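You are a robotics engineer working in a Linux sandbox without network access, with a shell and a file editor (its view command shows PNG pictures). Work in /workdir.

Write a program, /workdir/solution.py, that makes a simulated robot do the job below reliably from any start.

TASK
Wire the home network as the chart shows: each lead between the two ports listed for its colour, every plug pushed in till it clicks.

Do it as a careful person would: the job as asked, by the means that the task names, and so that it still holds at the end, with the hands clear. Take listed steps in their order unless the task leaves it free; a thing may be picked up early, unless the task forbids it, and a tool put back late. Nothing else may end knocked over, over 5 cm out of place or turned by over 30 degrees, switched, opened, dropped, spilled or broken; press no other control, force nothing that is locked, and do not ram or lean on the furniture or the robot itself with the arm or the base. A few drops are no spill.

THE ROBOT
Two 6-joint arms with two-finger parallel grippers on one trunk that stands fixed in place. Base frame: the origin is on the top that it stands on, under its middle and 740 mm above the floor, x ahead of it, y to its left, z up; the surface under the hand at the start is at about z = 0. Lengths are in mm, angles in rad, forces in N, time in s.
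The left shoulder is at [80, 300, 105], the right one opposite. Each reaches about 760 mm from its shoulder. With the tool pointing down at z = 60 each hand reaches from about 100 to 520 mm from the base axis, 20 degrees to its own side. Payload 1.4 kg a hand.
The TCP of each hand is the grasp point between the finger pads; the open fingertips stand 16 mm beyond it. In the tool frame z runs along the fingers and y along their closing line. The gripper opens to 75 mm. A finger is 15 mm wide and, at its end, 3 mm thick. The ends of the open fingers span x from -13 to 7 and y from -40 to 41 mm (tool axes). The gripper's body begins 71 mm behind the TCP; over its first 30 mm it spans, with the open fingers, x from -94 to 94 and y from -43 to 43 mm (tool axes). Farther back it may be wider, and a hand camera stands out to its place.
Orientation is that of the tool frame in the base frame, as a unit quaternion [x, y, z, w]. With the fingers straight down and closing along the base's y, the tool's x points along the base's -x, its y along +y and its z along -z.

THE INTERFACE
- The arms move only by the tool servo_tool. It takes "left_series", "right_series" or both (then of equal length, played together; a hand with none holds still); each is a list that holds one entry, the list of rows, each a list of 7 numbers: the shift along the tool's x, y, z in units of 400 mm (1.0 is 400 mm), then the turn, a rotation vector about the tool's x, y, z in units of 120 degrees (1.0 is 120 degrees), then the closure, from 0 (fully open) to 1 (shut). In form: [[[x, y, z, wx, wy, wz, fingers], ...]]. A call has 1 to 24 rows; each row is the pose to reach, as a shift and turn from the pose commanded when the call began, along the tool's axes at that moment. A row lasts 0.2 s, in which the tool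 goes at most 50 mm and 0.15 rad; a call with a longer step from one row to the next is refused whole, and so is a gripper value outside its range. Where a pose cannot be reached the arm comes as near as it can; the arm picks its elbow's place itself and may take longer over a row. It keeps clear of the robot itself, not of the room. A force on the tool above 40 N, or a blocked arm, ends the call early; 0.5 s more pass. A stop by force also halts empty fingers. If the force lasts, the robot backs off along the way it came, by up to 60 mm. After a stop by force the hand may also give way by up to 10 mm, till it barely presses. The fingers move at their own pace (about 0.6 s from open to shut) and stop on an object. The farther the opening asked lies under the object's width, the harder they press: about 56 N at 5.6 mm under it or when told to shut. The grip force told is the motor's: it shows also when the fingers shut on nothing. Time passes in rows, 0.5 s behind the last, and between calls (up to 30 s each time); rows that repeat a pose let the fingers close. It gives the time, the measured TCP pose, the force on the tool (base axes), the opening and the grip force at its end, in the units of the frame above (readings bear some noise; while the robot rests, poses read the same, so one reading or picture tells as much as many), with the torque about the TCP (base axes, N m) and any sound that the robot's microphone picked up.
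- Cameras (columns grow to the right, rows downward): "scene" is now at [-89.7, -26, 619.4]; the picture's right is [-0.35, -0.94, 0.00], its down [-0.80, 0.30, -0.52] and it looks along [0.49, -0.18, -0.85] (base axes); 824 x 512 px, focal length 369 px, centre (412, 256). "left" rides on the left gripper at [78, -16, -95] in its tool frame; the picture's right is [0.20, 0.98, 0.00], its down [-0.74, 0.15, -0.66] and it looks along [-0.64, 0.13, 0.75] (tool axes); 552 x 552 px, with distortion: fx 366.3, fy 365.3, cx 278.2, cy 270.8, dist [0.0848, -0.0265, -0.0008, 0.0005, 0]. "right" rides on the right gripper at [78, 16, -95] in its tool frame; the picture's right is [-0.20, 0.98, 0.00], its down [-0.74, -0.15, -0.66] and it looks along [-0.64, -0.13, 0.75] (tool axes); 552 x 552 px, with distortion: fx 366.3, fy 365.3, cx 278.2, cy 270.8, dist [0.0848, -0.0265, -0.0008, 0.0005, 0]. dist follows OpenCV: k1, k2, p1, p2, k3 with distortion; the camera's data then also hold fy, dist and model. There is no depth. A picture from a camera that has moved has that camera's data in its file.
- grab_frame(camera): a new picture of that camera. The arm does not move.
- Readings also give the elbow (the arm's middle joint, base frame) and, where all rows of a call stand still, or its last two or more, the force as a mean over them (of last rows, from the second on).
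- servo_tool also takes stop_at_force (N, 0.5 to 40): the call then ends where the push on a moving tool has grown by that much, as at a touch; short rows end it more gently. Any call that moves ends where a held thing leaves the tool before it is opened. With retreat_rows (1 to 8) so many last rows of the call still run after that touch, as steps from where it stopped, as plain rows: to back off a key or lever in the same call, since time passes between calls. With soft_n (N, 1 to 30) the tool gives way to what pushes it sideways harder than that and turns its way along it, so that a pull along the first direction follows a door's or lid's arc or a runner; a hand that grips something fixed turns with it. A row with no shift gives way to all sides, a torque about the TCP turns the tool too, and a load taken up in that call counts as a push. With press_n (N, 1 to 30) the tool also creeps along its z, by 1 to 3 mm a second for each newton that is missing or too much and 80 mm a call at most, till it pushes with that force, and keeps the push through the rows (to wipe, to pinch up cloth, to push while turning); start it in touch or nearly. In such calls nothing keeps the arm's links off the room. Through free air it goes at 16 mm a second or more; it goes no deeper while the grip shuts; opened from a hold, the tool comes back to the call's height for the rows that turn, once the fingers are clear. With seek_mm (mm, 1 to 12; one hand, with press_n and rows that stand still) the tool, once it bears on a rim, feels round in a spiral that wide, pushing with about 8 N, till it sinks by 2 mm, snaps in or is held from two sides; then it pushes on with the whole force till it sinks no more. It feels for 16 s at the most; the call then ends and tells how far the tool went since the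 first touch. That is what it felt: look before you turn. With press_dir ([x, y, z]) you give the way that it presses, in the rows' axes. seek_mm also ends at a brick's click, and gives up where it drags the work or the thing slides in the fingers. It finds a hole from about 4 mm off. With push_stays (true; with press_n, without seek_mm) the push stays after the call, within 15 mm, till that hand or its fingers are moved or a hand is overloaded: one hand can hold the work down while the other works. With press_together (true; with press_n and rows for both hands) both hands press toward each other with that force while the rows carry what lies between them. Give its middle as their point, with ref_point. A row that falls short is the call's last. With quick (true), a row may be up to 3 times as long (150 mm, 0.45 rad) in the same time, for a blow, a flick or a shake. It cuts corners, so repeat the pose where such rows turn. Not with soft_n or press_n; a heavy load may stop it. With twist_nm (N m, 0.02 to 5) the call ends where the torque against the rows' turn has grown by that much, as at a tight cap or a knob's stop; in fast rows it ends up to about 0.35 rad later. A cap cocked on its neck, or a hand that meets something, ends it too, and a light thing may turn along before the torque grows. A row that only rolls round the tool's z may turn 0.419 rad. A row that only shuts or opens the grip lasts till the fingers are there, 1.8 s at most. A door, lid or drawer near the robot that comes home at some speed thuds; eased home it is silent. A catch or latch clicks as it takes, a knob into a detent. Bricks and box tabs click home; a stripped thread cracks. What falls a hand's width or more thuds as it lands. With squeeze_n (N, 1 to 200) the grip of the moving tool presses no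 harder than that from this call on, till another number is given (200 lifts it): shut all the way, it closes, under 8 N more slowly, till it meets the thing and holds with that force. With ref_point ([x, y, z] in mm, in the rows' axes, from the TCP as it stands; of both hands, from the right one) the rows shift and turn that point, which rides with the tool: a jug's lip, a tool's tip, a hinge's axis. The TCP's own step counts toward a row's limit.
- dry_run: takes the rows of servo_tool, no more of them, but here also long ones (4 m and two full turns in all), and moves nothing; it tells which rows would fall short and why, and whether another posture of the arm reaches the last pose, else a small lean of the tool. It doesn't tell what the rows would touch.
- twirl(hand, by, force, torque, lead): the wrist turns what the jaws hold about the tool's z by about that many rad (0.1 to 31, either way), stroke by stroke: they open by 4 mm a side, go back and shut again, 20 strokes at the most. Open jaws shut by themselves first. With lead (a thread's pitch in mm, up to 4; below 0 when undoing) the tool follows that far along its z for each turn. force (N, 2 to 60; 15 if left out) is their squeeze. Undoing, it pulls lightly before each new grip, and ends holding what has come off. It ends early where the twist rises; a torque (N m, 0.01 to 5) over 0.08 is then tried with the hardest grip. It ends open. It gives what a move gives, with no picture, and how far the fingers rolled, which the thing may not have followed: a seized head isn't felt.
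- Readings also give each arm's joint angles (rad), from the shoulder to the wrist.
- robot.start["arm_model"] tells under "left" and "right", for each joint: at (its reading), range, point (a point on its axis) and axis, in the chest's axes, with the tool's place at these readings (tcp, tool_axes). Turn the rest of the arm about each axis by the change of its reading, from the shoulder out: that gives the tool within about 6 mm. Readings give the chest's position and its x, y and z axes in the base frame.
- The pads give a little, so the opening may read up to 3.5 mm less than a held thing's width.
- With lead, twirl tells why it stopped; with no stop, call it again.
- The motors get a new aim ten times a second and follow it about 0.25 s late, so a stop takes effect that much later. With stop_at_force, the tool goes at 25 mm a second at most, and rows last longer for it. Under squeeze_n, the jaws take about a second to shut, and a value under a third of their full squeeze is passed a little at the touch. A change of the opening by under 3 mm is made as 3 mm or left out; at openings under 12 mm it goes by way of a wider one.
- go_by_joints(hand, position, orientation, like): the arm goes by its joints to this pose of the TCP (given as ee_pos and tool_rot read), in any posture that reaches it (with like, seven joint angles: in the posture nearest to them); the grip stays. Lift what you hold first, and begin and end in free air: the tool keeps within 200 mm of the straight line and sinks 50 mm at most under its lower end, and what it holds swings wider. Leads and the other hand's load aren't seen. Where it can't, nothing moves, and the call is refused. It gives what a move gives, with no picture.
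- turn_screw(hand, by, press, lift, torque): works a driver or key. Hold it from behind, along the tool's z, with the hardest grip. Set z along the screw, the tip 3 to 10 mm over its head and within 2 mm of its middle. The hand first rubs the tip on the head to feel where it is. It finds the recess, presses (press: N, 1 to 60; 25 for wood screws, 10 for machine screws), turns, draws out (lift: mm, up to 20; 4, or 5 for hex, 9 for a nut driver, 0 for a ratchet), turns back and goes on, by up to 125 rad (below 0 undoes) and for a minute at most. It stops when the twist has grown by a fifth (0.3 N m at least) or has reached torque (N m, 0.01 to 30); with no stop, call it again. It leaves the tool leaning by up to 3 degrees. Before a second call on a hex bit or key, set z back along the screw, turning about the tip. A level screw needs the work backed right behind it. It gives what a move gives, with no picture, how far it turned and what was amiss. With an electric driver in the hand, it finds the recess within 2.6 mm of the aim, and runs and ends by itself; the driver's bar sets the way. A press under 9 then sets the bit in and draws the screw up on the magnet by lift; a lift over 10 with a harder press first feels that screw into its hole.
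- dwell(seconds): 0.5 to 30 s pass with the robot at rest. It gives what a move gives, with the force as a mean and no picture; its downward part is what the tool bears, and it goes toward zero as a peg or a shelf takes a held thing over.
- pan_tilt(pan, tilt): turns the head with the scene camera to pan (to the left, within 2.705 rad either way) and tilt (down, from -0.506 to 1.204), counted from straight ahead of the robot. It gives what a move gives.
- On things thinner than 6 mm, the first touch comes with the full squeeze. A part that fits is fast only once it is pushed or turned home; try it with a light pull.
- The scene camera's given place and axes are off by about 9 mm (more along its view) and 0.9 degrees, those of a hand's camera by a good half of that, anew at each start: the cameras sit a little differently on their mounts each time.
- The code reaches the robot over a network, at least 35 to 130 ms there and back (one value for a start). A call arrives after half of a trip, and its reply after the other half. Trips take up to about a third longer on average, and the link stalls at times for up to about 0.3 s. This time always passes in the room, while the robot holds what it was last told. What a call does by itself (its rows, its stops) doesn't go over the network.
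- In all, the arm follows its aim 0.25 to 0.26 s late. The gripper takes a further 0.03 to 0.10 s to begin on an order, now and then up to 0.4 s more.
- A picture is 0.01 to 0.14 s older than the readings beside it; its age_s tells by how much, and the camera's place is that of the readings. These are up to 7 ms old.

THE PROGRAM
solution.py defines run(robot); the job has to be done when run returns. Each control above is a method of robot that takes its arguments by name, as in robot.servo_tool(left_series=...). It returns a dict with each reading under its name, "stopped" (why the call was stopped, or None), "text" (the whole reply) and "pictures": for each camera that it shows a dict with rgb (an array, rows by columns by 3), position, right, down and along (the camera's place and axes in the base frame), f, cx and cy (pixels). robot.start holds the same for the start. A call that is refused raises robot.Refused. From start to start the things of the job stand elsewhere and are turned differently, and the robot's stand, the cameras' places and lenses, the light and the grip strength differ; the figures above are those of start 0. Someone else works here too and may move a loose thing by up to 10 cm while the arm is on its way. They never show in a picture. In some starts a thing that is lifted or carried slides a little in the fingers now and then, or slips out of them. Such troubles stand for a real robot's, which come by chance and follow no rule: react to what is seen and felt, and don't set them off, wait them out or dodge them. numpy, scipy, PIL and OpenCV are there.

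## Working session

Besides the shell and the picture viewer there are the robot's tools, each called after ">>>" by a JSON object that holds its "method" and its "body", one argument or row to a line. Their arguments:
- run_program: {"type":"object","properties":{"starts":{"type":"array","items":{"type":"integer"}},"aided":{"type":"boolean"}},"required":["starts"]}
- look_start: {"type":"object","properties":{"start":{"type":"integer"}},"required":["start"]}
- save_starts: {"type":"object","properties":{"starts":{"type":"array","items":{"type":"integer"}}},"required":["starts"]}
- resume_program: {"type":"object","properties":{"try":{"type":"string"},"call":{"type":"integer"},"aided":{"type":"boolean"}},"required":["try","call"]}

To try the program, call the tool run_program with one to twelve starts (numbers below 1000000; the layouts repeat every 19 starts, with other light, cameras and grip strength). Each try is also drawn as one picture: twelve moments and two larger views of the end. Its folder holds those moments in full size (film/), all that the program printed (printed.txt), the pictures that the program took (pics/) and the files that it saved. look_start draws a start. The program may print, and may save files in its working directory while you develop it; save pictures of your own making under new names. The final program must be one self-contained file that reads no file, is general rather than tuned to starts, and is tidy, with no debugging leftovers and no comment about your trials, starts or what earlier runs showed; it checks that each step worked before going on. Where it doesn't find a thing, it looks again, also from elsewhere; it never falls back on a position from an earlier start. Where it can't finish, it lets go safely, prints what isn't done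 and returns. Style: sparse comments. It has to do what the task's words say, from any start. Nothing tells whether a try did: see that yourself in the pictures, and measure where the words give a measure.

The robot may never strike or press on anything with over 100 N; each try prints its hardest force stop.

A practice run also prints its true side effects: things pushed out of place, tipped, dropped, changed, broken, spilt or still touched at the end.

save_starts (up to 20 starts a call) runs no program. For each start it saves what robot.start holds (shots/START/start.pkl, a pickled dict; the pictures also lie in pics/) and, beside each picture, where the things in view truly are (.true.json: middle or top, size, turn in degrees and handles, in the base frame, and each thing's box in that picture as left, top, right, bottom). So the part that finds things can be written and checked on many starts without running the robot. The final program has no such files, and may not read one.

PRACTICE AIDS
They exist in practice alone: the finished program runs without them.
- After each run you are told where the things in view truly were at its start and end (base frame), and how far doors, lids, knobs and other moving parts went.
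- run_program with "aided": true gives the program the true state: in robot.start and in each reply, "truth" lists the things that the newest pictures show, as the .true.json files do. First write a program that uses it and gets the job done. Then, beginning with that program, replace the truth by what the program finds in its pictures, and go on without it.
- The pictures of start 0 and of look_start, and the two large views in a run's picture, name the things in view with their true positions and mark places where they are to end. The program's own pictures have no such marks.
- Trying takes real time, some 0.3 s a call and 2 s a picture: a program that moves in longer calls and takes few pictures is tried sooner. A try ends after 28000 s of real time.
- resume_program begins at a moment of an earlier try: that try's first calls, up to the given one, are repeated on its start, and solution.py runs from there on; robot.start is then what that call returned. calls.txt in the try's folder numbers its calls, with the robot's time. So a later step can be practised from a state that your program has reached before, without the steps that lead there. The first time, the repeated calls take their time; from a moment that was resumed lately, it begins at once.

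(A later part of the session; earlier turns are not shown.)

```bash
cd /workdir && cat src/d_plugs.py src/e_cords.py
```

```text
# ---------------------------------------------------------------- plugs in a picture

TABLE_COLOUR = np.array([130, 163, 188], np.float32)
# Each lead's hue, how far it may be off (degrees), and its least saturation.
HUES = {
    "red": (0, 13, 0.45), "orange": (28, 12, 0.42), "yellow": (54, 14, 0.38), "green": (135, 25, 0.35),
    "teal": (182, 14, 0.48), "blue": (219, 16, 0.56), "purple": (272, 24, 0.33), "pink": (326, 21, 0.17),
}


class Shape:
    """A plug's nose and body, each as length, width and height, and its length with the boot."""

    def __init__(self, nose, body, length):
        self.nose, self.body, self.length = np.array(nose), np.array(body), length
        self.back = -nose[0] - body[0]
        self.nose_box = np.array([[-nose[0], -nose[1] / 2, -nose[2] / 2], [0, nose[1] / 2, nose[2] / 2]])
        self.body_box = np.array([[self.back, -body[1] / 2, -body[2] / 2], [-nose[0], body[1] / 2, body[2] / 2]])
        self.boot_box = np.array([[-length - 20, -4.0, -3.6], [self.back - 0.5, 4.0, 3.6]])
        self.rest = body[2] / 2


NETWORK = Shape((13.0, 11.7, 8.0), (23.6, 14.0, 12.0), 49.0)
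USB = Shape((8.1, 11.8, 4.5), (23.7, 15.8, 8.9), 45.0)
NOSE, BODY, GLEAM = range(3)
LYING = (4, 4, 2.5, 0.06, 0.04, 0.15)
FINE = (4, 3, 2, 1.5)


def shape_of(colour):
    return USB if colour == "black" else NETWORK


def ramp(value, low, high):
    return np.clip((value - low) / (high - low), 0, 1)


def balance(view):
    """Finds the gains that give the table its known colour, and each pixel's brightness against its surroundings."""
    v, u = np.mgrid[10:view.size[1]:8, 10:view.size[0]:8].reshape(2, -1)
    spot = view.on_plane(np.c_[u, v], 0)
    rgb = view.rgb[v, u]
    ratio = rgb[:, 2] / (rgb[:, 0] + 1)
    table = ((spot[:, 0] < -5) & (spot[:, 0] > -400) & (spot[:, 1] > -500) & (spot[:, 1] < 420) & (view.hidden[v, u] == 0)
             & (ratio > 1.12) & (ratio < 2.1) & (rgb[:, 1] > 55))
    view.gain = TABLE_COLOUR / np.median(rgb[table], 0) if table.sum() > 30 else np.ones(3, np.float32)
    light = np.minimum(view.rgb[..., 2] * view.gain[2], 195).astype(np.float32)
    size = 71 if view.on_hand else 17
    around = cv2.morphologyEx(cv2.blur(light, (3, 3)), cv2.MORPH_CLOSE, np.ones((size, size), np.uint8))
    view.shade = (light / (around + 1)).astype(np.float32)


def tones(view, uv):
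    """Hue, saturation, brightness and shade, with the table's colour as the standard."""
    full = 253 * view.gain.min()
    rgb = np.minimum(sample(view.rgb, uv) * view.gain, full).astype(np.float32)
    # Glaring pink has more red than the picture holds.
    rgb[..., 0] += np.clip(2 * (rgb[..., 2] - rgb[..., 1]), 0, 45) * ramp(rgb[..., 0] / full, 0.97, 0.995)
    hsv = cv2.cvtColor(rgb.reshape(1, -1, 3), cv2.COLOR_RGB2HSV).reshape(rgb.shape)
    return (*np.moveaxis(hsv, -1, 0), sample(view.shade, uv))


def like_lead(colour, tone, shaded=False):
    """How much a tone is that of a lead. In the shade, the table's light shifts the hues that are far from its own."""
    hue, saturation, value, shade = tone
    if colour == "black":
        return ramp(shade, 0.6, 0.46) * ramp(saturation * value, 32, 22) * ramp(value, 125, 100)
    middle, spread, least = HUES[colour]
    if shaded:
        spread = np.clip(0.42 * abs((middle - 25) % 360 - 180), spread, 2.6 * spread)
    off = np.abs((hue - middle + 180) % 360 - 180)
    return ramp(off, spread + 3, spread - 3) * ramp(saturation, least - 0.06, least + 0.06) * ramp(value, 30, 50)


def like_nose(tone):
    _, saturation, value, _ = tone
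    return ramp(saturation, 0.27, 0.17) * ramp(value, 100, 140) * (1 - like_lead("pink", tone))


def behind(points, eye, box):
    with np.errstate(divide="ignore", invalid="ignore"):
        a, b = (box[:, None] - points) / (eye - points)
    return np.maximum(np.minimum(a, b).max(1), 0) < np.maximum(a, b).min(1)


def box_outline(box, eye, radius, kind):
    """The silhouette of a box with rounded edges, seen from eye."""
    o = Outline()
    low, high = box[0] + radius, box[1] - radius
    for a in range(3):
        b, c = (a + 1) % 3, (a + 2) % 3
        for sb in (-1, 1):
            for sc in (-1, 1):
                start = low.copy()
                start[b], start[c] = (high if sb > 0 else low)[b], (high if sc > 0 else low)[c]
                if ((eye - start)[b] * sb > 0) == ((eye - start)[c] * sc > 0):
                    continue
                out = unit(np.cross(np.eye(3)[a], eye - start))
                out *= np.sign(out[b] * sb + out[c] * sc)
                span = np.eye(3)[a] * (high - low)
                o.line(start + radius * out, start + radius * out + span, out, kind, 10 if a == 0 else 8 if a == 1 else 5)
    return o.array()


def plug_outline(shape, T):
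    eye = inv(T)[:3, 3]
    body = box_outline(shape.body_box, eye, 1.0, BODY)
    body = body[~behind(body[:, :3], eye, shape.boot_box)]
    if shape is NETWORK:
        nose = box_outline(shape.nose_box, eye, 0.0, NOSE)
        latch = (body[:, 0] > -shape.nose[0] - 1.5) & (np.abs(body[:, 1]) < 3) & (body[:, 2] > 0)
        return np.vstack([nose[~behind(nose[:, :3], eye, shape.body_box + [[-0.5], [0.5]])], body[~latch]])
    # A black side that is seen at a low angle mirrors the table, and the top's rear edge gleams.
    _, wide, high = shape.body_box[1]
    low = (np.abs(body[:, 3]) > 0.9) & (body[:, 2] < 0) & (abs(eye[1]) < 0.4 * np.linalg.norm(eye))
    body[low, 2], body[low, 10] = high - 1.2, 0.9
    gleam = Outline()
    gleam.line((shape.back + 0.4, -wide, high - 0.2), (shape.back + 0.4, wide, high - 0.2), (1, 0, 1), GLEAM, 8, 0.7)
    return np.vstack([body, gleam.array()]) if eye[0] < shape.back else body


def plug_response(colour):
    def respond(view, uv, kind):
        rgb = sample(view.rgb, uv) * view.gain
        if colour == "black":
            light = np.log(rgb.mean(-1) + 20)
            ridge = smooth(light) - np.maximum(np.roll(smooth(light), 5, 1), np.roll(smooth(light), -5, 1))
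            dark = np.roll(smooth(light), 4, 1) < np.percentile(light, 15) + 0.35
            return np.where((kind == BODY)[:, None], slope(light) * dark / 0.025, ridge / 0.04)
        change = slope(rgb)
        tone = tones(view, uv)
        lead, nose = like_lead(colour, tone, True), like_nose(tone)
        body = np.linalg.norm(change, axis=-1) * (smooth(np.roll(lead, 4, 1) * (1 - np.roll(lead, -4, 1))) > 0.25)
        tip = -change.sum(-1) / 1.7 * (smooth(np.roll(nose, 4, 1)) > 0.25)
        return np.where((kind == BODY)[:, None], body, tip) / 6

    return respond


def smooth(values):
    return gaussian_filter1d(values, 1.5, axis=1, mode="nearest")


def fit_plug(view, colour, start, prior, sigma, reaches, search=0):
    """Refines a plug's pose in the view's frame. Gives the pose, its information and which edge points fit."""
    shape, respond, back = shape_of(colour), plug_response(colour), inv(view.T)
    T = back @ start
    if search:
        T = best_shift(view, T, plug_outline(shape, T), respond, search)
    T, info, _, good = fit_outline(view, T, lambda T: plug_outline(shape, T), respond, back @ prior, sigma, reaches,
                                   shift(-22))
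    return view.T @ T, info, good


def grounded(view, colour, plug, floor=0.0):
    """One picture tells a plug's distance poorly. Where it seems to be about on the table or under it, it is on it."""
    rest = floor + shape_of(colour).rest
    if middle_of(plug)[2] > rest + 1.5:
        return plug
    nose, rear = view.on_plane(view.project(carry(plug, [(-4, 0, 0), (-40, 0, 0)])), rest)
    return shift(*view.on_plane(view.project(middle_of(plug)), rest)[0]) @ turn(np.arctan2(*(nose - rear)[1::-1])) @ shift(22)


def fit_close(view, colour, plug, on_side):
    """Fits the plug that lies between the open fingers."""
    shape = shape_of(colour)
    roll, floor = turn(0, 0, on_side * 90 * DEG), on_side * (shape.body[1] / 2 - shape.rest)
    plug = (grounded(view, colour, plug, floor) if on_side else plug) @ roll
    plug = fit_plug(view, colour, plug, plug, (2, 2, 2, 0.03, 0.02, 0.04), (6,) + FINE, 10)[0]
    return grounded(view, colour, plug @ inv(roll), floor)


def fit_lying(view, colour, plug):
    """Fits a loose plug near this pose. Cords may prop up its rear, its nose or all of it, or tip it over."""
    shape = shape_of(colour)
    plug, _, good = fit_plug(view, colour, plug, plug, LYING, (6,) + FINE, 18)
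    best = (1.15 * good.sum(), plug, good)
    lies = [(0, 6, 0), (10, 2.5, 0), (20, 6, 0), (10, 8, 0), (-10, 3, 0), (30, 9, 0), (0, 13, 0)]
    lies += [(0, 4, 45), (0, 4, -45)] + [(0, 4, 90)] * (shape is USB)
    for pitch, rise, roll in lies if good.sum() < 0.8 * len(good) else []:
        middle = view.on_plane(view.project(middle_of(plug)), shape.rest + rise)[0]
        T = shift(*middle) @ turn(heading(plug), pitch * DEG, roll * DEG) @ shift(22)
        T, _, good = fit_plug(view, colour, T, T, LYING, (6,) + FINE, 24)
        best = max(best, (good.sum() / (1.1 if roll else 1), T @ turn(0, 0, -roll * DEG), good), key=lambda fit: fit[0])
    return grounded(view, colour, best[1]), best[2]


def plug_probes(shape):
    """Spots in and around a lying plug: its body, boot and nose, and the space beside them and ahead."""
    def grid(xs, ys, z):
        return np.array([(x, y, z) for x in xs for y in ys], float)

    nose, wide = shape.nose[0], shape.body[1] / 2
    return [grid(np.linspace(shape.back + 2, -nose - 2, 5), (2.2 - wide, 0, wide - 2.2), 1),
            grid(np.linspace(-shape.length - 3, shape.back - 4, 5), (0,), 0),
            grid(np.linspace(-0.55 * nose, -1.5, 3), (-3, 0, 3), 1.5),
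            grid(np.linspace(shape.back + 2, -2, 6), (-wide - 4.5, wide + 4.5), 0),
            grid(shape.back - np.array([7, 10, 13]), (-7, 7), 0),
            grid((5, 8, 11), (-2, 0, 2), 0)]


def plug_scores(view, colour, spots):
    """How much a plug seems to lie at each of these (x, y, z, yaw) of its nose."""
    means = []
    c, s = np.cos(spots[:, 3:]), np.sin(spots[:, 3:])
    for k, p in enumerate(plug_probes(shape_of(colour))):
        points = spots[:, None, :3] + np.dstack([c * p[:, 0] - s * p[:, 1], s * p[:, 0] + c * p[:, 1], 0 * c + p[:, 2]])
        uv = view.project(points)
        tone, seen = tones(view, uv), view.shows(uv)
        lead, white = like_lead(colour, tone), like_nose(tone) * (colour != "black")
        like = lead if k < 2 else white if k == 2 else 1 - np.maximum(lead, 0.6 * white)
        if colour == "black" and k:
            eye = view.T[:3, 3]
            seen &= (points[..., 0] - eye[0]) * eye[2] / (eye[2] - points[..., 2]) + eye[0] < -3
        means.append(np.where(seen, like, 0.3 if k < 3 else 0.8).mean(1) * (k != 1 or points[..., 0].max(1) < -4))
    body, boot, nose, beside, neck, ahead = means
    if colour == "black":
        return body ** 2 * (0.05 + 0.95 * boot) * (0.2 + 0.8 * beside) * (0.4 + 0.6 * neck) * (0.2 + 0.8 * ahead ** 2)
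    return body * (0.1 + 0.9 * nose) * (0.55 + 0.45 * boot) * (0.25 + 0.75 * beside) * (0.7 + 0.3 * neck) * (0.7 + 0.3 * ahead)


def find_plugs(view, colour, area, thorough):
    """The plugs of a colour that lie in an area (x from, x to, y from, y to), each with its score."""
    shape, least = shape_of(colour), (0.45 if colour == "black" else 0.22) * (0.65 if thorough else 1)
    x, y = np.meshgrid(np.arange(area[0], min(area[1], -4), 1.5), np.arange(area[2], area[3], 1.5), indexing="ij")
    if min(x.shape) < 3:
        return []
    uv = view.project(np.dstack([x, y, 0 * x + shape.rest]))
    lead = (like_lead(colour, tones(view, uv)) * view.shows(uv)).astype(np.float32)
    thick = cv2.GaussianBlur(lead, (0, 0), 3.5)
    rough = []
    for _ in range(24 if thorough else 12):
        _, top, _, (j, i) = cv2.minMaxLoc(thick)
        if top < 0.42:
            break
        cv2.circle(thick, (j, i), 7, 0, -1)
        best = np.array([x[i, j], y[i, j], 0.0])
        for steps in [(np.arange(-6, 7, 3), np.arange(-6, 7, 3), np.arange(-180, 180, 12) * DEG),
                      (np.arange(-2, 3), np.arange(-2, 3), np.arange(-9, 10, 3) * DEG)]:
            trials = best + np.array(np.meshgrid(*steps)).reshape(3, -1).T
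            reach = shape.nose[0] + shape.body[0] / 2
            spots = np.c_[trials[:, 0] + reach * np.cos(trials[:, 2]), trials[:, 1] + reach * np.sin(trials[:, 2]),
                          np.full(len(trials), shape.rest), trials[:, 2]]
            scores = plug_scores(view, colour, spots)
            near = scores >= 0.98 * scores.max()
            k = scores.argmax()
            near &= np.abs(trials[:, 2] - trials[k, 2]) < 0.4
            best, spot = trials[near].mean(0), spots[near].mean(0)
        if scores[k] > least and spot[0] < 8 and (shape is NETWORK or best[0] < -14):
            rough.append((scores[k], shift(*spot[:3]) @ turn(spot[3])))
    if not view.on_hand:
        return distinct([(score / 2, T) for score, T in rough], 11)
    found = []
    for score, T in distinct(rough, 2):
        fitted, _, good = fit_plug(view, colour, T, T, LYING, FINE, 5)
        sure = ramp(good.sum() / max(len(good), 36), 0.35, 0.75)
        found.append((score ** 0.5 * (0.2 + 0.8 * sure), fitted if sure > 0.3 else T))
        if thorough and sure < 0.9 and len(found) < 10:
            fitted, good = fit_lying(view, colour, T)
            score = plug_scores(view, colour, np.array([[*fitted[:3, 3], heading(fitted)]]))[0]
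            found.append((score ** 0.5 * ramp(good.sum() / max(len(good), 36), 0.25, 0.72), fitted))
    return distinct(found, 11)


def distinct(found, gap):
    kept = []
    for score, T in sorted(found, key=lambda pair: -pair[0]):
        if all(np.linalg.norm(middle_of(T) - middle_of(other)) > gap for _, other in kept):
            kept.append((score, T))
    return kept


def grid_on(plug, xs, ys, z):
    x, y = np.meshgrid(xs, ys, indexing="ij")
    return carry(plug, np.dstack([x, y, 0 * x + z]))


def latch_up(view, plug):
    """Above 1 where a latch shows on top, as a bump in the body's front edge and as a short bar behind that."""
    x, y = np.arange(-32, -5, 0.25), np.arange(-6, 6.1, 0.25)
    rgb = np.log(sample(view.rgb, view.project(grid_on(plug, x, y, NETWORK.rest))) + 20)
    light = rgb.max(-1)
    paling = gaussian_filter1d(gaussian_filter1d(rgb.min(-1) - light / 2, 2, axis=0, order=1), 2, axis=1)
    weight = np.maximum(paling, 0) ** 3 * (np.abs(x + 13) < 3.5)[:, None] + 1e-15
    front = x @ weight / weight.sum(0)
    ridge = (gaussian_filter1d(light, 2, axis=0) - gaussian_filter1d(light, 8, axis=0))[np.abs(x + 24.2) < 2.2]
    middles = np.array([-0.75, -0.25, 0.25, 0.75])[:, None]
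    inner, outer = np.abs(y - middles) < 1.4, np.abs(np.abs(y - middles) - 3.7) < 0.7
    contrast = inner / inner.sum(1)[:, None] - outer / outer.sum(1)[:, None]
    return np.clip((contrast @ front).max() / 0.55, 0, 2) + min(np.abs(contrast @ ridge.T).max() / 0.07, 2)


def shortfall(view, colour, port):
    """How far the plug in a port is from home: 0 if that cannot be made out, None if no plug is there."""
    shape = shape_of(colour)
    starts = [seat(port, shape.nose[0] - short) for short in (0, 3, 6)]
    fits = [fit_plug(view, colour, T, T, (4, 0.7, 0.5, 0.01, 0.02, 0.03), FINE) for T in starts]
    plug, _, good = max(fits, key=lambda fit: fit[2].sum())
    uv = view.project(carry(plug, plug_probes(shape)[0]))
    if (view.shows(uv) & (like_lead(colour, tones(view, uv)) < 0.3)).mean() > 0.75:
        return None
    return shape.nose[0] - plug[0, 3] if good.sum() > 18 else 0.0


def heading(plug):
    return np.arctan2(plug[1, 0], plug[0, 0])


def middle_of(plug):
    return carry(plug, (-22, 0, 0))


def seat(port, depth):
    """A plug's pose at this depth in a port."""
    return shift(depth, PORTS[port], PORT_Z + 0.4)


def corners(box):
    return np.array([(x, y, z) for x in box[:, 0] for y in box[:, 1] for z in box[:, 2]])


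def hide_plug(view, colour, plug):
    shape = shape_of(colour)
    for box in (shape.body_box, shape.boot_box):
        view.hide(carry(inv(view.T) @ plug, corners(box)))


def clutter(view, points, colours):
    """Whether a lead of these colours shows at each of these points."""
    uv = view.project(points)
    tone = tones(view, uv)
    like = [like_nose(tone) if colour == "white" else like_lead(colour, tone) for colour in colours]
    return (np.max(like, 0) > 0.5) & view.shows(uv)


def disc(radius):
    return cv2.getStructuringElement(cv2.MORPH_ELLIPSE, (2 * radius + 1,) * 2)


# ---------------------------------------------------------------- cords in a picture

CORD = 5.5
STEP = 6.0
GRID = np.moveaxis(np.mgrid[-400:30:2, -530:381:2, 3:4][..., 0], 0, -1).astype(float)
# The way that each lead's colour lies off the table's (degrees), which blur does not change.
TINTS = {"red": -1, "orange": -32, "yellow": -63, "green": -140, "teal": -171, "blue": 125, "purple": 50, "pink": 4}


def leg_length(colour):
    """From a nose to the bend in the middle of the lead."""
    return 165.0 if colour in ("red", "yellow", "black") else 205.0


def lead_maps(view, points):
    """How much each lead shows at each of these points."""
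    uv = view.project(points)
    r, g, b = np.moveaxis(sample(view.rgb, uv) * view.gain / TABLE_COLOUR, -1, 0)
    tint = np.arctan2(b - g, r - g)
    # White lies the same way as orange.
    strong = ramp(np.hypot(b - g, r - g) - 0.3 * np.maximum(np.cos(tint + 0.5), 0) ** 12, 0.1, 0.26)
    maps = {colour: strong * ramp(np.abs(wrap(tint - way * DEG)), 0.36, 0.2) for colour, way in TINTS.items()}
    maps["black"] = ramp(sample(view.shade, uv), 0.8, 0.6) * (1 - strong)
    return {colour: np.float32(shown * view.shows(uv) * (points[..., 0] < -6)) for colour, shown in maps.items()}


def on_grid(values, points):
    return sample(values, (points[..., 1::-1] - GRID[0, 0, 1::-1]) / 2)


def trace(maps, colour, starts, length):
    """The smooth line that runs most on a lead, from one of these (x, y, heading). It may pass under other leads."""
    own = cv2.GaussianBlur(maps[colour], (0, 0), 0.8)
    lead = np.maximum(own, 0.25 * np.max([maps[other] for other in TINTS], 0)) - 0.3
    lines, ways, scores = starts[:, None, :2], starts[:, 2], np.zeros(len(starts))
    bends, best = np.array([-45, -32, -20, -11, -4, 0, 4, 11, 20, 32, 45]) * DEG, (0.0, lines[0])
    for _ in range(round(length / STEP)):
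        ways = ways[:, None] + bends
        steps = STEP * np.dstack([np.cos(ways), np.sin(ways)])
        ends = lines[:, -1:] + steps
        new = (np.linalg.norm(ends[:, :, None] - lines[:, None, :-3], axis=-1) > 5).all(-1)
        scores = scores[:, None] + np.where(new, on_grid(lead, ends) + on_grid(lead, ends - steps / 2), -0.6) - 2 * bends ** 2
        order = np.argsort(-scores, axis=None)
        cells = np.round(np.dstack([ends / 3, wrap(ways) / 0.3])).reshape(-1, 3)[order] @ (1e5, 1e2, 1)
        i, j = np.divmod(order[np.sort(np.unique(cells, return_index=True)[1])[:400]], len(bends))
        lines, ways, scores = np.hstack([lines[i], ends[i, j, None]]), ways[i, j], scores[i, j]
        best = max(best, (scores[0], lines[0]), key=lambda pair: pair[0])
    return np.insert(best[1], 2, CORD / 2, axis=1)


def cord_shift(view, colour, points):
    """How far to the side of these points a cord is seen to lie, or None."""
    aside = np.arange(-14, 14.1, 0.5)
    moves = aside[:, None] * unit(np.cross((0, 0, 1), points[-1] - points[0]))
    like = gaussian_filter1d(like_lead(colour, tones(view, view.project(points + moves[:, None]))).mean(1), 3)
    k = np.argmax(like - 0.015 * np.abs(aside))
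    return moves[k] if like[k] > 0.35 else None
```

```bash
cd /workdir && cat dev/har.py && cat dev/su.py && cat dev/sus.sh && ls runs | tail -14 && ls runs/045_start97
```

```text
"""dev harness: logs calls of the skills."""
import sys,functools,pickle,time
sys.path.insert(0,'/workdir/dev')
import sol
from sol import *
from trace_ import Proxy,Handover
R=[None];OUT=[None];depth=[0]
def f6(T): return np.r_[T[:3,3],angles(T)/DEG]
def short(a):
    if isinstance(a,np.ndarray):
        if a.shape==(4,4): return '<'+' '.join('%.1f'%v for v in f6(a)[:3])+' | '+' '.join('%.0f'%v for v in f6(a)[3:])+'>'
        if a.dtype==bool: return f'{a.sum()}/{len(a)}'
        if a.size<10: return '['+' '.join('%.2f'%v for v in a.ravel())+']'
        return '.'
    if isinstance(a,(list,tuple)): return '('+','.join(short(x) for x in a[:6])+')'
    if isinstance(a,dict): return '{'+','.join(f'{short(k)}:{short(v)}' for k,v in a.items())+'}'
    if isinstance(a,Arm): return a.side[0].upper()
    if isinstance(a,(float,np.floating)): return '%.2f'%a
    if isinstance(a,(str,int,bool,np.bool_,np.integer)) or a is None: return str(a)
    return '.'
_t=[0]
def CLOCK(t):
    _t[0]=(t or {}).get('clock',_t[0]);return _t[0]
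def say(*a):
    r=R[0];t=getattr(r,'last',None) if 'last' in r.__dict__ else None
    print('%4d %4.0f'%(r.n-1,CLOCK(t)),' '*depth[0],*a,file=OUT[0],flush=True)
def watch(owner,name,enter=True,after=None,args=True):
    f=getattr(owner,name)
    @functools.wraps(f)
    def g(*a,**k):
        s=name+(' '+' '.join(short(x) for x in a if short(x)!='.') if args else '')
        if enter: say(s)
        depth[0]+=1
        try: r=f(*a,**k)
        except Mishap as e:
            depth[0]-=1;say(name,'MISHAP',e);raise
        depth[0]-=1
        x=after(r,*a,**k) if after else ''
        if x is not None and (not enter or r is not None or x): say((name if enter else s),'->',short(r),x)
        return r
    setattr(owner,name,g)
def fit_note(r,view,colour,*a,**k):
    R[0].put(('plug',getattr(view,'k',0),dict(T=view.T,P=r[0],colour=colour)))
def after_play(r,a,aims):
    reply=R[0].last;t=reply['text']
    if not r: return 'STOP '+str(reply['stopped'])[:150]
    if 'out of reach' in t: return 'SHORT '+t[max(0,t.find('short')-80):][:200].replace('\n',' ')
    if reply.get('heard') and reply['heard']!='snap': return 'heard '+str(reply['heard'])
def after_look(v,arm,learn=True):
    R[0].put(('note',v.k,dict(T=v.T,mount=arm.mount,width=arm.width,side=arm.side,placed=v.placed,held=arm.held,tool=arm.tool())))
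    return None if v.placed else 'NOT PLACED'
def after_picture(v,arm): v.k=R[0].n-1
def start(robot,**k):
    R[0]=robot=Proxy(robot,**k);OUT[0]=open('trace.txt','w')
    watch(Arm,'play',False,after_play,False);watch(sol,'fit_plug',False,fit_note,False)
    watch(Surroundings,'fingers',False,lambda r,s,*a:'COVERED' if s.covered else '',False)
    watch(Arm,'look',False,after_look);watch(Arm,'picture',False,after_picture);watch(Arm,'align',False,lambda r,a:'REFUSED' if a.adrift else '')
    watch(Arm,'shut',False,lambda r,a,s:'w %.1f z %.1f'%(a.width,a.tips()));watch(Arm,'bear_down',False,lambda r,a,s:'w %.1f z %.1f'%(a.width,a.tips()));watch(Hand,'pinch');watch(sol,'cord_shift',False)
    ft=Arm.feel_table
    def feel(a): z=a.tips();ft(a);say('table %.1f -> %.1f'%(z,a.tips()))
    Arm.feel_table=feel
    held=lambda r,a,*x,**k:'held '+short(turn(0,-TILT)@DOWN@shift(-5,0,-16)@a.held) if a.held is not None else ''
    watch(Hand,'pick');watch(Hand,'hover',False,lambda r,h,c,*a:robot.put(('plug',r[0].k,dict(T=r[0].T,P=r[1],colour=c,final=1))));watch(Hand,'gauge',False,held);watch(Hand,'refit',False,held);watch(sol,'latch_up',False,None,False);watch(Job,'station',False);watch(Hand,'spin');watch(Hand,'take_back',True,held);watch(Hand,'descend',False,lambda r,*a:None if r else 'LANDED',False)
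    for n in('lay','plug_in','push_home'): watch(Hand,n)
    watch(Hand,'rock',False,lambda r,a,*x,**k:str(np.round((a.aim-a.q)[3]*1000))+' snap'*a.clicked)
    watch(Hand,'offset',False);watch(sol,'shortfall',False,lambda r,v,*a:'k=%d'%v.k)
    for n in('locate','move_plug','clear','plug_end','turn_over','inspect','mend','put_down'): watch(Job,n)
    def seen(r,job):
        if hasattr(job.scene,'k'): return None
        job.scene.k=0;robot.put(('note','scene',dict(T=job.head,k=robot.n-1,base=job.base)));return 'k=%d'%(robot.n-2)
    watch(Job,'overview',False,seen);watch(Job,'crossed',False,lambda r,*a:'' if r else None);watch(Job,'fetch');watch(Hand,'retake');watch(Job,'cord',False,lambda r,*a:'%d %s'%(len(r)*STEP,short(r[-1,:2])))
    for n in EXTRA: watch(*n)
    return robot
EXTRA=[]
def main(robot,act=None,**k):
    robot=start(robot,**k);job=None
    try:
        job=Job(robot)
        try: (act or Job.run)(job)
        except Handover:
            print('TIME LIMIT')
            for h in job.hands:
                if h.held is not None: h.let_go(h.width+10)
        job.overview()
    finally:
        if job: print('plugged',len(job.plugged),'failures',{k:v for k,v in job.failures.items() if v},'cpu %.0f'%time.process_time(),'clock %.0f'%_t[0])
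O={0:(504,1),1:(407,42),2:(445,107),3:(503,39),4:(410,146),5:(434,45),6:(441,135),7:(434,47),8:(490,113),9:(453,33),10:(457,47),11:(492,99),12:(505,85),13:(457,53),14:(484,58),15:(493,11),16:(493,58),17:(449,39),18:(494,98)}
def layout(job,among):
    o=inv(job.base)[:2,3]
    return min(among,key=lambda k:np.linalg.norm(o-O[k]))
# python3 su.py RUN [from] [count] [colour]: one line per pick; runs of clean insertions are folded
import sys,re,glob
run=sys.argv[1];a=int(sys.argv[2]) if len(sys.argv)>2 else 0;n=int(sys.argv[3]) if len(sys.argv)>3 else 40;only=sys.argv[4] if len(sys.argv)>4 else None
def P(s):
    v=[float(x) for x in s.replace('|','').split()];return '<%.0f %.0f %.0f|%.0f %.0f>'%tuple(v[:5])
out=[];cur=None;prev=False
for l in open(min(glob.glob(f'/workdir/runs/{run}*'),key=len)+'/trace.txt'):
    w=l.split()
    if len(w)<3 or not w[0].isdigit(): continue
    k=int(w[0]);m=re.findall(r'<(.*?)>',l)
    if 'MISHAP' in l:
        if not prev and out: out[-1]+=' !!'+w[2]+':'+l.split('MISHAP')[1].strip().replace('the ','').replace('plug ','')[:16]
        prev=True;continue
    prev=False
    if w[2]=='pick' and w[3] in 'LR':
        h=re.search(r'\(([-\d.]+),([-\d.]+)\)',l).groups()
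        out.append(f'{k} {w[4]} {w[3]} {P(m[0])}'+(' light' if float(h[0])<.3 else '')+(' h%.0f'%(float(h[1])*57.3) if float(h[1]) else '')+(' ANY' if 'ANY' in l else ''))
    elif w[2]=='fetch' and w[3]!='->': out.append(f'{k} {w[3]} FETCH '+(P(m[0]) if m else ''))
    elif not out: continue
    elif w[2]=='fingers':
        v=w[4].strip('()').split(',');out[-1]+=(' at%s'%v[0] if v[0]!='3' else '')+(' shallow' if v[1] not in('0','False') else '')+(' room%.1f'%float(v[4]) if float(v[4])<4 else '')+(' COV' if 'COV' in l else '')
    elif 'LANDED' in l: out[-1]+=' L'
    elif w[2]=='shut':
        if w[4]!='20' or 'SPIN' in out[-1] and '>' not in out[-1].split('SPIN')[-1]: out[-1]+=' w'+w[-3]+('@%.0f'%float(w[-1]) if 60>abs(float(w[-1]))>3 else '')
    elif w[2]=='bear_down': out[-1]+=' BEAR'+w[-3]
    elif w[2]=='retake' and w[3] in 'LR': out[-1]+=' RETAKE'+P(m[-1])
    elif w[2]=='crossed': out[-1]+=' [next CROSSED]'
    elif w[2]=='offset': out[-1]+=','
    elif w[2]=='station' and m: out[-1]+=' STATION'+P(m[-1]);lat=1
    elif w[2]=='spin' and w[3] in 'LR': out[-1]+=' SPIN%d%d'%(float(w[-2])!=0,float(w[-1])!=0)
    elif w[2]=='latch_up' and (float(w[4])<1 or 'SPIN' in out[-1]) and 'black' not in out[-1]: out[-1]+=' l%.1f'%float(w[4])
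    elif w[2] in('lay','roll') and w[3] in 'LR': out[-1]+=f' {w[2]}{P(m[-1])}'
    elif w[2]=='plug_in' and w[3] in 'LR': out[-1]+=' > '+w[4][:2]+w[5][:3]
    elif w[2]=='rock': out[-1]+='*' if 'snap' in l else '.'
    elif w[2]=='push_home' and w[3] in 'LR': out[-1]+=' push'
    elif w[2]=='flank' and w[3]=='->': out[-1]+=' flank'+w[4]
    elif w[2]=='mend' and 'MIS' not in l: out[-1]+=' MEND '+w[3][:2]+w[4][:3]
    elif w[2]=='play' and 'STOP' in l: out[-1]+=' STOP'
    elif w[2]=='play' and 'heard' in l: out[-1]+=' ('+l.split('heard')[1].strip()[:14]+')'
    elif w[2]=='shortfall' and w[7] not in('0.00','None') and float(w[7])>1.5: out[-1]+=f' short:{w[4][:2]}{w[5][:3]}={w[7]}'
res=[]
for o in out:
    o=re.sub(r',{2,3}\.,(?=[.*]*\*)','',o)
    if int(o.split()[0])<a or only and only not in o: continue
    g=re.fullmatch(r'(\d+) (\w+) [LR] <[^>]*>(?: h\S+| at\S+| COV| ANY)* w\S+ (?:> (\w+)\.*\*|(lay)<[^>]*>)',o)
    if g and not only:
        s=g[2][:3]+'>'+(g[3] or 'lay')
        if res and res[-1].startswith('ok'): res[-1]+=' '+s
        else: res.append('ok '+g[1]+' '+s)
    else: res.append(o)
print('\n'.join(res[:n]))
# sh dev/sus.sh NNN [count] [width]
cd /workdir; for d in $(ls -d runs/$1_start* | sort -V); do echo "== ${d#runs/} $(grep -h plugged $d/printed.txt | cut -c1-11)"; python3 dev/su.py ${d#runs/} 0 ${2:-40} | cut -c1-${3:-300}; done
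044_start46
044_start8
045_start103
045_start104
045_start105
045_start106
045_start108
045_start109
045_start110
045_start111
045_start112
045_start113
045_start96
045_start97
calls.txt
film.png
log00.pkl
log01.pkl
log03.pkl
printed.txt
solution.py
trace.txt
```

```bash
cd /workdir && cat src/b_edges.py src/c_fingers.py
```

```text
# ---------------------------------------------------------------- fitting outlines to a picture

class Outline:
    """Points on a thing's edges, each with the edge's direction, the way outward, a kind and a spread in pixels."""

    def __init__(self):
        self.parts = []

    def line(self, a, b, out, kind, count, spread=0.45):
        a, b = np.asarray(a, float), np.asarray(b, float)
        steps = np.linspace(0.12, 0.88, count)[:, None]
        each = np.ones((count, 1))
        self.parts.append(np.hstack([a + steps * (b - a), each * unit(b - a), each * [*out, kind, spread]]))

    def array(self):
        return np.vstack(self.parts)


def across(view, T, edges):
    """Where the edge points fall in the picture, and the outward normals there."""
    uv = view.pixels(carry(T, edges[:, :3]))
    along = view.pixels(carry(T, edges[:, :3] + 0.1 * edges[:, 3:6])) - uv
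    out = view.pixels(carry(T, edges[:, :3] + 0.1 * edges[:, 6:9])) - uv
    normal = unit(along[:, ::-1] * [1, -1])
    return uv, normal * np.where((normal * out).sum(1) < 0, -1, 1)[:, None]


def fit_outline(view, T, outline, respond, prior, sigma, reaches, pivot):
    """Refines T (thing to camera) by its edges.

    The prior pose has the spread sigma (or that covariance) about pivot, a frame of the thing.
    Gives the pose, its information about pivot, the edge points in view and which of them fit.
    """
    back = inv(pivot)
    weight = np.linalg.inv(sigma if np.ndim(sigma) == 2 else np.diag(np.square(sigma)))
    x = untwist(inv(prior @ pivot) @ T @ pivot)
    info, edges, good = weight, np.zeros((0, 11)), np.zeros(0, bool)
    for reach in reaches:
        edges = outline(T)
        uv, normal = across(view, T, edges)
        seen = view.shows(uv) & view.shows(uv + 2 * normal) & view.shows(uv - 2 * normal)
        edges, uv, normal = edges[seen], uv[seen], normal[seen]
        good = np.zeros(len(edges), bool)
        if len(edges) < 6:
            break
        steps = np.arange(-reach - 3, reach + 3.01, 0.5)
        strength = respond(view, uv[:, None] + normal[:, None] * steps[:, None], edges[:, 9].astype(int))
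        strength, steps = strength[:, 5:-5], steps[5:-5]
        peak = (strength[:, 1:-1] >= strength[:, :-2]) & (strength[:, 1:-1] > strength[:, 2:])
        merit = peak * strength[:, 1:-1] * np.exp(-0.5 * (steps[1:-1] / reach) ** 2)
        k, rows = merit.argmax(1) + 1, np.arange(len(edges))
        a, b, c = strength[rows, k - 1], strength[rows, k], strength[rows, k + 1]
        found = (merit.max(1) > 0) & (b > 1)
        offset = steps[k] + 0.25 * np.clip((a - c) / np.minimum(a - 2 * b + c, -1e-9), -1, 1)
        target = (uv * normal).sum(1) + offset

        def misfit(v):
            return (view.pixels(carry(prior @ pivot @ twist(v) @ back, edges[:, :3])) * normal).sum(1) - target

        r = misfit(x)
        J = np.array([(misfit(x + 1e-4 * e) - r) / 1e-4 for e in np.eye(6)]).T
        dx = np.zeros(6)
        for scale in np.geomspace(reach, max(0.5, reach / 4), 6):
            w = found * np.minimum(b / 3, 1) / (1 + ((r + J @ dx) / scale) ** 2) ** 2 / edges[:, 10] ** 2
            info = J.T @ (J * w[:, None]) + weight
            dx = -np.linalg.solve(info, J.T @ (w * r) + weight @ x)
        x = x + dx
        good = found & (np.abs(r + J @ dx) < 0.9)
        T = prior @ pivot @ twist(x) @ back
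    return T, info, edges, good


def best_shift(view, T, edges, respond, reach):
    """T, shifted across the picture by up to so many pixels to where its edges show best."""
    uv, normal = across(view, T, edges)
    seen = view.shows(uv)
    if seen.sum() < 6:
        return T
    edges, uv, normal = edges[seen], uv[seen], normal[seen]
    far = np.ceil(1.5 * reach) + 3
    steps = np.arange(-far, far + 0.01, 0.5)
    strength = np.tanh(respond(view, uv[:, None] + normal[:, None] * steps[:, None], edges[:, 9].astype(int)) / 3)
    strength = gaussian_filter1d(np.maximum(strength, 0), 2, axis=1) / edges[:, 10:]
    moves = np.mgrid[-reach:reach + 1, -reach:reach + 1].reshape(2, -1).T
    at = np.round(2 * (normal @ moves.T + far)).astype(int)
    score = np.take_along_axis(strength, at, 1).sum(0) * (1 - 0.12 * (moves ** 2).sum(1) / reach ** 2)
    return shift(*moves[score.argmax()] * np.median(carry(T, edges[:, :3])[:, 2]) / view.focal) @ T


def slope(values):
    """Change per pixel along profiles that are sampled every half pixel."""
    return 2 * gaussian_filter1d(values, 1.2, axis=1, order=1, mode="nearest")


# ---------------------------------------------------------------- the row of devices

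HOLE, FRAME, CASE = range(3)


def row_outline():
    o = Outline()
    for name, y in PORTS.items():
        shapes = [(HOLE, PORT_HOLE["USB" in name])]
        if name.split()[0] not in ("modem", "backup"):
            shapes.append((FRAME, PORT_FRAME))
        for kind, (w, h) in shapes:
            for s in (-1, 1):
                z = PORT_Z + s * h / 2
                o.line((0, y - w / 2, z), (0, y + w / 2, z), (0, 0, s), kind, 5)
                side = y + s * w / 2
                o.line((0, side, PORT_Z - h / 2), (0, side, PORT_Z + h / 2), (0, s, 0), kind, 4)
    for left, right, height, _ in DEVICES.values():
        count = int((left - right) / 9)
        o.line((0, left + 3, height), (0, right - 3, height), (0, 0, 1), CASE, count, 2.0)
        o.line((0, left + 3, 1), (0, right - 3, 1), (0, 0, -1), CASE, count, 2.0)
        o.line((0, left, 0), (0, left, height), (0, 1, 0), CASE, 7, 1.5)
        o.line((0, right, 0), (0, right, height), (0, -1, 0), CASE, 7, 1.5)
    return o.array()


ROW_EDGES = row_outline()


def row_response(view, uv, kind):
    rgb = sample(view.rgb, uv)
    port = slope(np.log(rgb.mean(-1) + 25)) * np.where(kind == HOLE, 1, -1)[:, None]
    return np.where((kind == CASE)[:, None], np.linalg.norm(slope(np.log(rgb + 25)), axis=-1) / 1.4, port) / 0.035


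def face_features(rgb):
    light = cv2.GaussianBlur(np.log(rgb.mean(-1) + 25), (0, 0), 0.9)
    dz, dy = np.gradient(light)
    share = rgb / (rgb.sum(-1, keepdims=True) + 30)
    red = np.clip((share[..., 0] - 0.4) / 0.12, 0, 1)
    blue = np.clip((share[..., 2] - 0.45) / 0.08, 0, 1)
    return np.dstack([np.tanh(dy * 8), np.tanh(dz * 8), 0.3 * (2 * red - 1), 0.3 * (2 * blue - 1)]).astype(np.float32)


def face_template():
    """The row's face at 1 mm a pixel, from y = 340 and z = 60 on."""
    image = np.full((240, 3440, 3), (70, 85, 100), np.float32)

    def paint(y, z, w, h, colour):
        corner = np.round(4 * np.array([340.5 - y - w / 2, 60.5 - z - h / 2])).astype(int)
        image[max(corner[1], 0):corner[1] + round(4 * h), corner[0]:corner[0] + round(4 * w)] = colour

    for left, right, _, colour in DEVICES.values():
        paint((left + right) / 2, 35, left - right, 70, colour)
    for name, y in PORTS.items():
        paint(y, PORT_Z, *PORT_FRAME, (170, 175, 180))
        paint(y, PORT_Z, *PORT_HOLE["USB" in name], (30, 32, 35))
    return face_features(cv2.resize(image, None, fx=0.25, fy=0.25, interpolation=cv2.INTER_AREA))


FACE = face_template()


def search_row(view, guesses, reach):
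    """Camera poses in the row frame, the best first, from guesses shifted in y and z."""
    z, y = np.meshgrid(np.arange(60 + reach[1], -reach[1], -1.0), np.arange(340 + reach[0], -520 - reach[0], -1.0),
                       indexing="ij")
    grid = np.dstack([0 * y, y, z])
    found = []
    for T in guesses:
        X = carry(inv(T), grid)
        uv = view.pixels(X)
        valid = view.shows(uv) & (X[..., 2] > 40)
        score = cv2.matchTemplate(face_features(sample(view.rgb, uv)) * valid[..., None], FACE, cv2.TM_CCORR)
        for _ in range(2):
            _, top, _, (du, dv) = cv2.minMaxLoc(score)
            found.append((top, shift(0, du - reach[0], dv - reach[1]) @ T))
            score[:, max(du - 15, 0):du + 16] = -np.inf
    return [T for _, T in sorted(found, key=lambda pair: -pair[0])]


def fit_row(view, start, prior, sigma, pivot, reaches, search=0):
    """The camera pose in the row frame, by the row's edges. Pivot is a frame of the camera."""
    near = carry(inv(start), ROW_EDGES[:, :3])[:, 2] > 40
    sideways = (start[1, 3] - ROW_EDGES[:, 1]) * ROW_EDGES[:, 7] > 0
    edges = ROW_EDGES[near & ~(sideways & (ROW_EDGES[:, 9] == CASE))]
    T = best_shift(view, inv(start), edges, row_response, search) if search else inv(start)
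    T, info, edges, good = fit_outline(view, T, lambda T: edges, row_response, inv(prior), sigma, reaches, prior @ pivot)
    return inv(T), info, good[edges[:, 9] != CASE], good[edges[:, 9] == CASE]


def row_agreement(view, T):
    """How well the picture matches the row's face, seen from the camera pose T."""
    z, y = np.meshgrid(np.arange(60, 0, -1.0), np.arange(340, -520, -1.0), indexing="ij")
    X = carry(inv(T), np.dstack([0 * y, y, z]))
    uv = view.pixels(X)
    valid = (view.shows(uv) & (X[..., 2] > 40))[..., None]
    seen, known = face_features(sample(view.rgb, uv)) * valid, FACE * valid
    return (seen * known).sum() / (np.linalg.norm(seen) * np.linalg.norm(known) + 1e-6)


def find_row(view, guesses, reach, tries):
    """The camera pose in the row frame and its agreement, where the guesses are rough."""
    fits = [fit_row(view, T, T, [15, 15, 15, 0.03, 0.02, 0.04], inv(T), [5, 4, 3, 2, 2, 1.5] if view.on_hand
                    else [2, 2, 2, 1.5, 1.5])[0] for T in search_row(view, guesses, reach)[:tries]]
    scores = [row_agreement(view, T) for T in fits]
    return fits[int(np.argmax(scores))], max(scores)


def find_row_near(view, guess, far):
    at = shift(*guess[:3, 3])
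    guesses = [at @ turn(a * DEG, 0, b * DEG) @ shift(dx) @ inv(at) @ guess
               for a in (-4, 0, 4) for b in (-3, 0, 3) for dx in range(-far, far + 1, 12)]
    return find_row(view, guesses, (far + 18, 30), 8)


# ---------------------------------------------------------------- the fingers in the hand's picture

def finger_points(side, width, points):
    """Tool-frame points from (x, distance outward of the pad, z)."""
    return np.array([(x, side * (width / 2 + t), z) for x, t, z in points], float)


def finger_outline(width):
    o = Outline()
    for s in (-1, 1):
        near, far, knee, root, corner, ridge, top = finger_points(s, width, [
            (5, 0, 16), (-5, 0, 16), (-16, 0, 4.6), (-45.7, 0, -38), (5, 2.8, 16), (7.1, 6.4, -13.1), (7.6, 19.3, -45)])
        o.line(near, far, (0, 0, 1), 0, 6)
        o.line(far, knee, (-1, 0, 0), 0, 8)
        o.line(knee, root, (-1, 0, 0), 0, 10)
        o.line(near, corner, (1, 0, 1), 0, 4)
        o.line(corner, ridge, (0, s, 0), 0, 10)
        o.line(ridge, top, (0, s, 0), 0, 10)
    return o.array()


def finger_response(view, uv, kind):
    return slope(np.log(sample(view.rgb, uv).max(-1) + 25)) / 0.05


def fit_mount(view, width, told):
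    """The camera's pose in the tool frame, by the open fingers, and the share of edges that fit."""
    edges = finger_outline(width)
    dv, du = np.gradient(cv2.GaussianBlur(np.log(view.rgb.max(-1) + 25), (0, 0), 1.5))
    gradient = np.dstack([du, dv])
    moves = np.mgrid[-44:45, -44:45].reshape(2, -1).T
    best = (-np.inf, None)
    for depth in range(-15, 16, 3):
        T = shift(0, 0, depth) @ inv(told)
        uv, normal = across(view, T, edges)
        score = np.tanh(10 * (sample(gradient, uv + moves[:, None]) * normal).sum(-1)).sum(1)
        if score.max() > best[0]:
            best = (score.max(), shift(*moves[score.argmax()] * T[2, 3] / view.focal) @ T)
    T, _, edges, good = fit_outline(view, best[1], lambda T: edges, finger_response, inv(told),
                                    [6, 6, 6, 0.01, 0.01, 0.01], [6, 4, 3, 2, 1.5], told)
    return inv(T), good.mean()


def hide_finger(view, tool, side, width):
    """Marks what a finger hides, for a tool pose in the camera's frame."""
    lower = [(5, 0.2, 16), (-5, 0.2, 16), (5, 2.8, 16), (-5, 2.8, 16), (-16, 0.2, 4.6)]
    middle = [(7.1, 0.9, -13.1), (7.1, 6.4, -13.1), (-28.3, 0, -13.1), (-28.3, 4, -13.1)]
    upper = [(8, 1.5, -45), (7.6, 19.3, -45), (-50, 0, -45), (-50, 15, -45)]
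    root = [(10, 0, -71), (10, 28, -71), (-60, 0, -71), (-60, 28, -71)]
    for part in (lower + middle, middle + upper, upper + root):
        view.hide(carry(tool, finger_points(side, width, part)))


def hide_fingers(view, mount, width, both=True):
    """Marks what the hand hides. Of a thing between the fingers, only the camera's side is hidden."""
    view.hidden[:] = 0
    view.hidden[:100] = 1
    for side in (-1, 1) if both else (np.sign(mount[1, 3]),):
        hide_finger(view, inv(mount), side, width)


def finger_match(view, tool, width, moves):
    """How well the other hand's fingers match the picture, for each of these shifts of its pose."""
    def edges(image, strength):
        gradient = np.dstack(np.gradient(cv2.GaussianBlur(np.float32(image), (0, 0), 1.5)))
        return gradient / (np.linalg.norm(gradient, axis=-1, keepdims=True) + strength)

    seen = edges(np.log(view.rgb.max(-1) + 25), 0.04) * (cv2.dilate(view.hidden, disc(4)) == 0)[..., None]
    view.hidden[:] = 0
    for side in (-1, 1):
        hide_finger(view, inv(view.T) @ tool, side, width)
    u, v = np.int32(np.clip(np.round(view.project(tool[:3, 3])), 70, view.size - 71))
    fingers = edges(1 - cv2.erode(view.hidden, disc(1)), 0.2)[v - 70:v + 71, u - 70:u + 71]
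    return sample(cv2.matchTemplate(seen, fingers, cv2.TM_CCORR), view.project(tool[:3, 3] + moves) - 70) / np.abs(fingers).sum()
```

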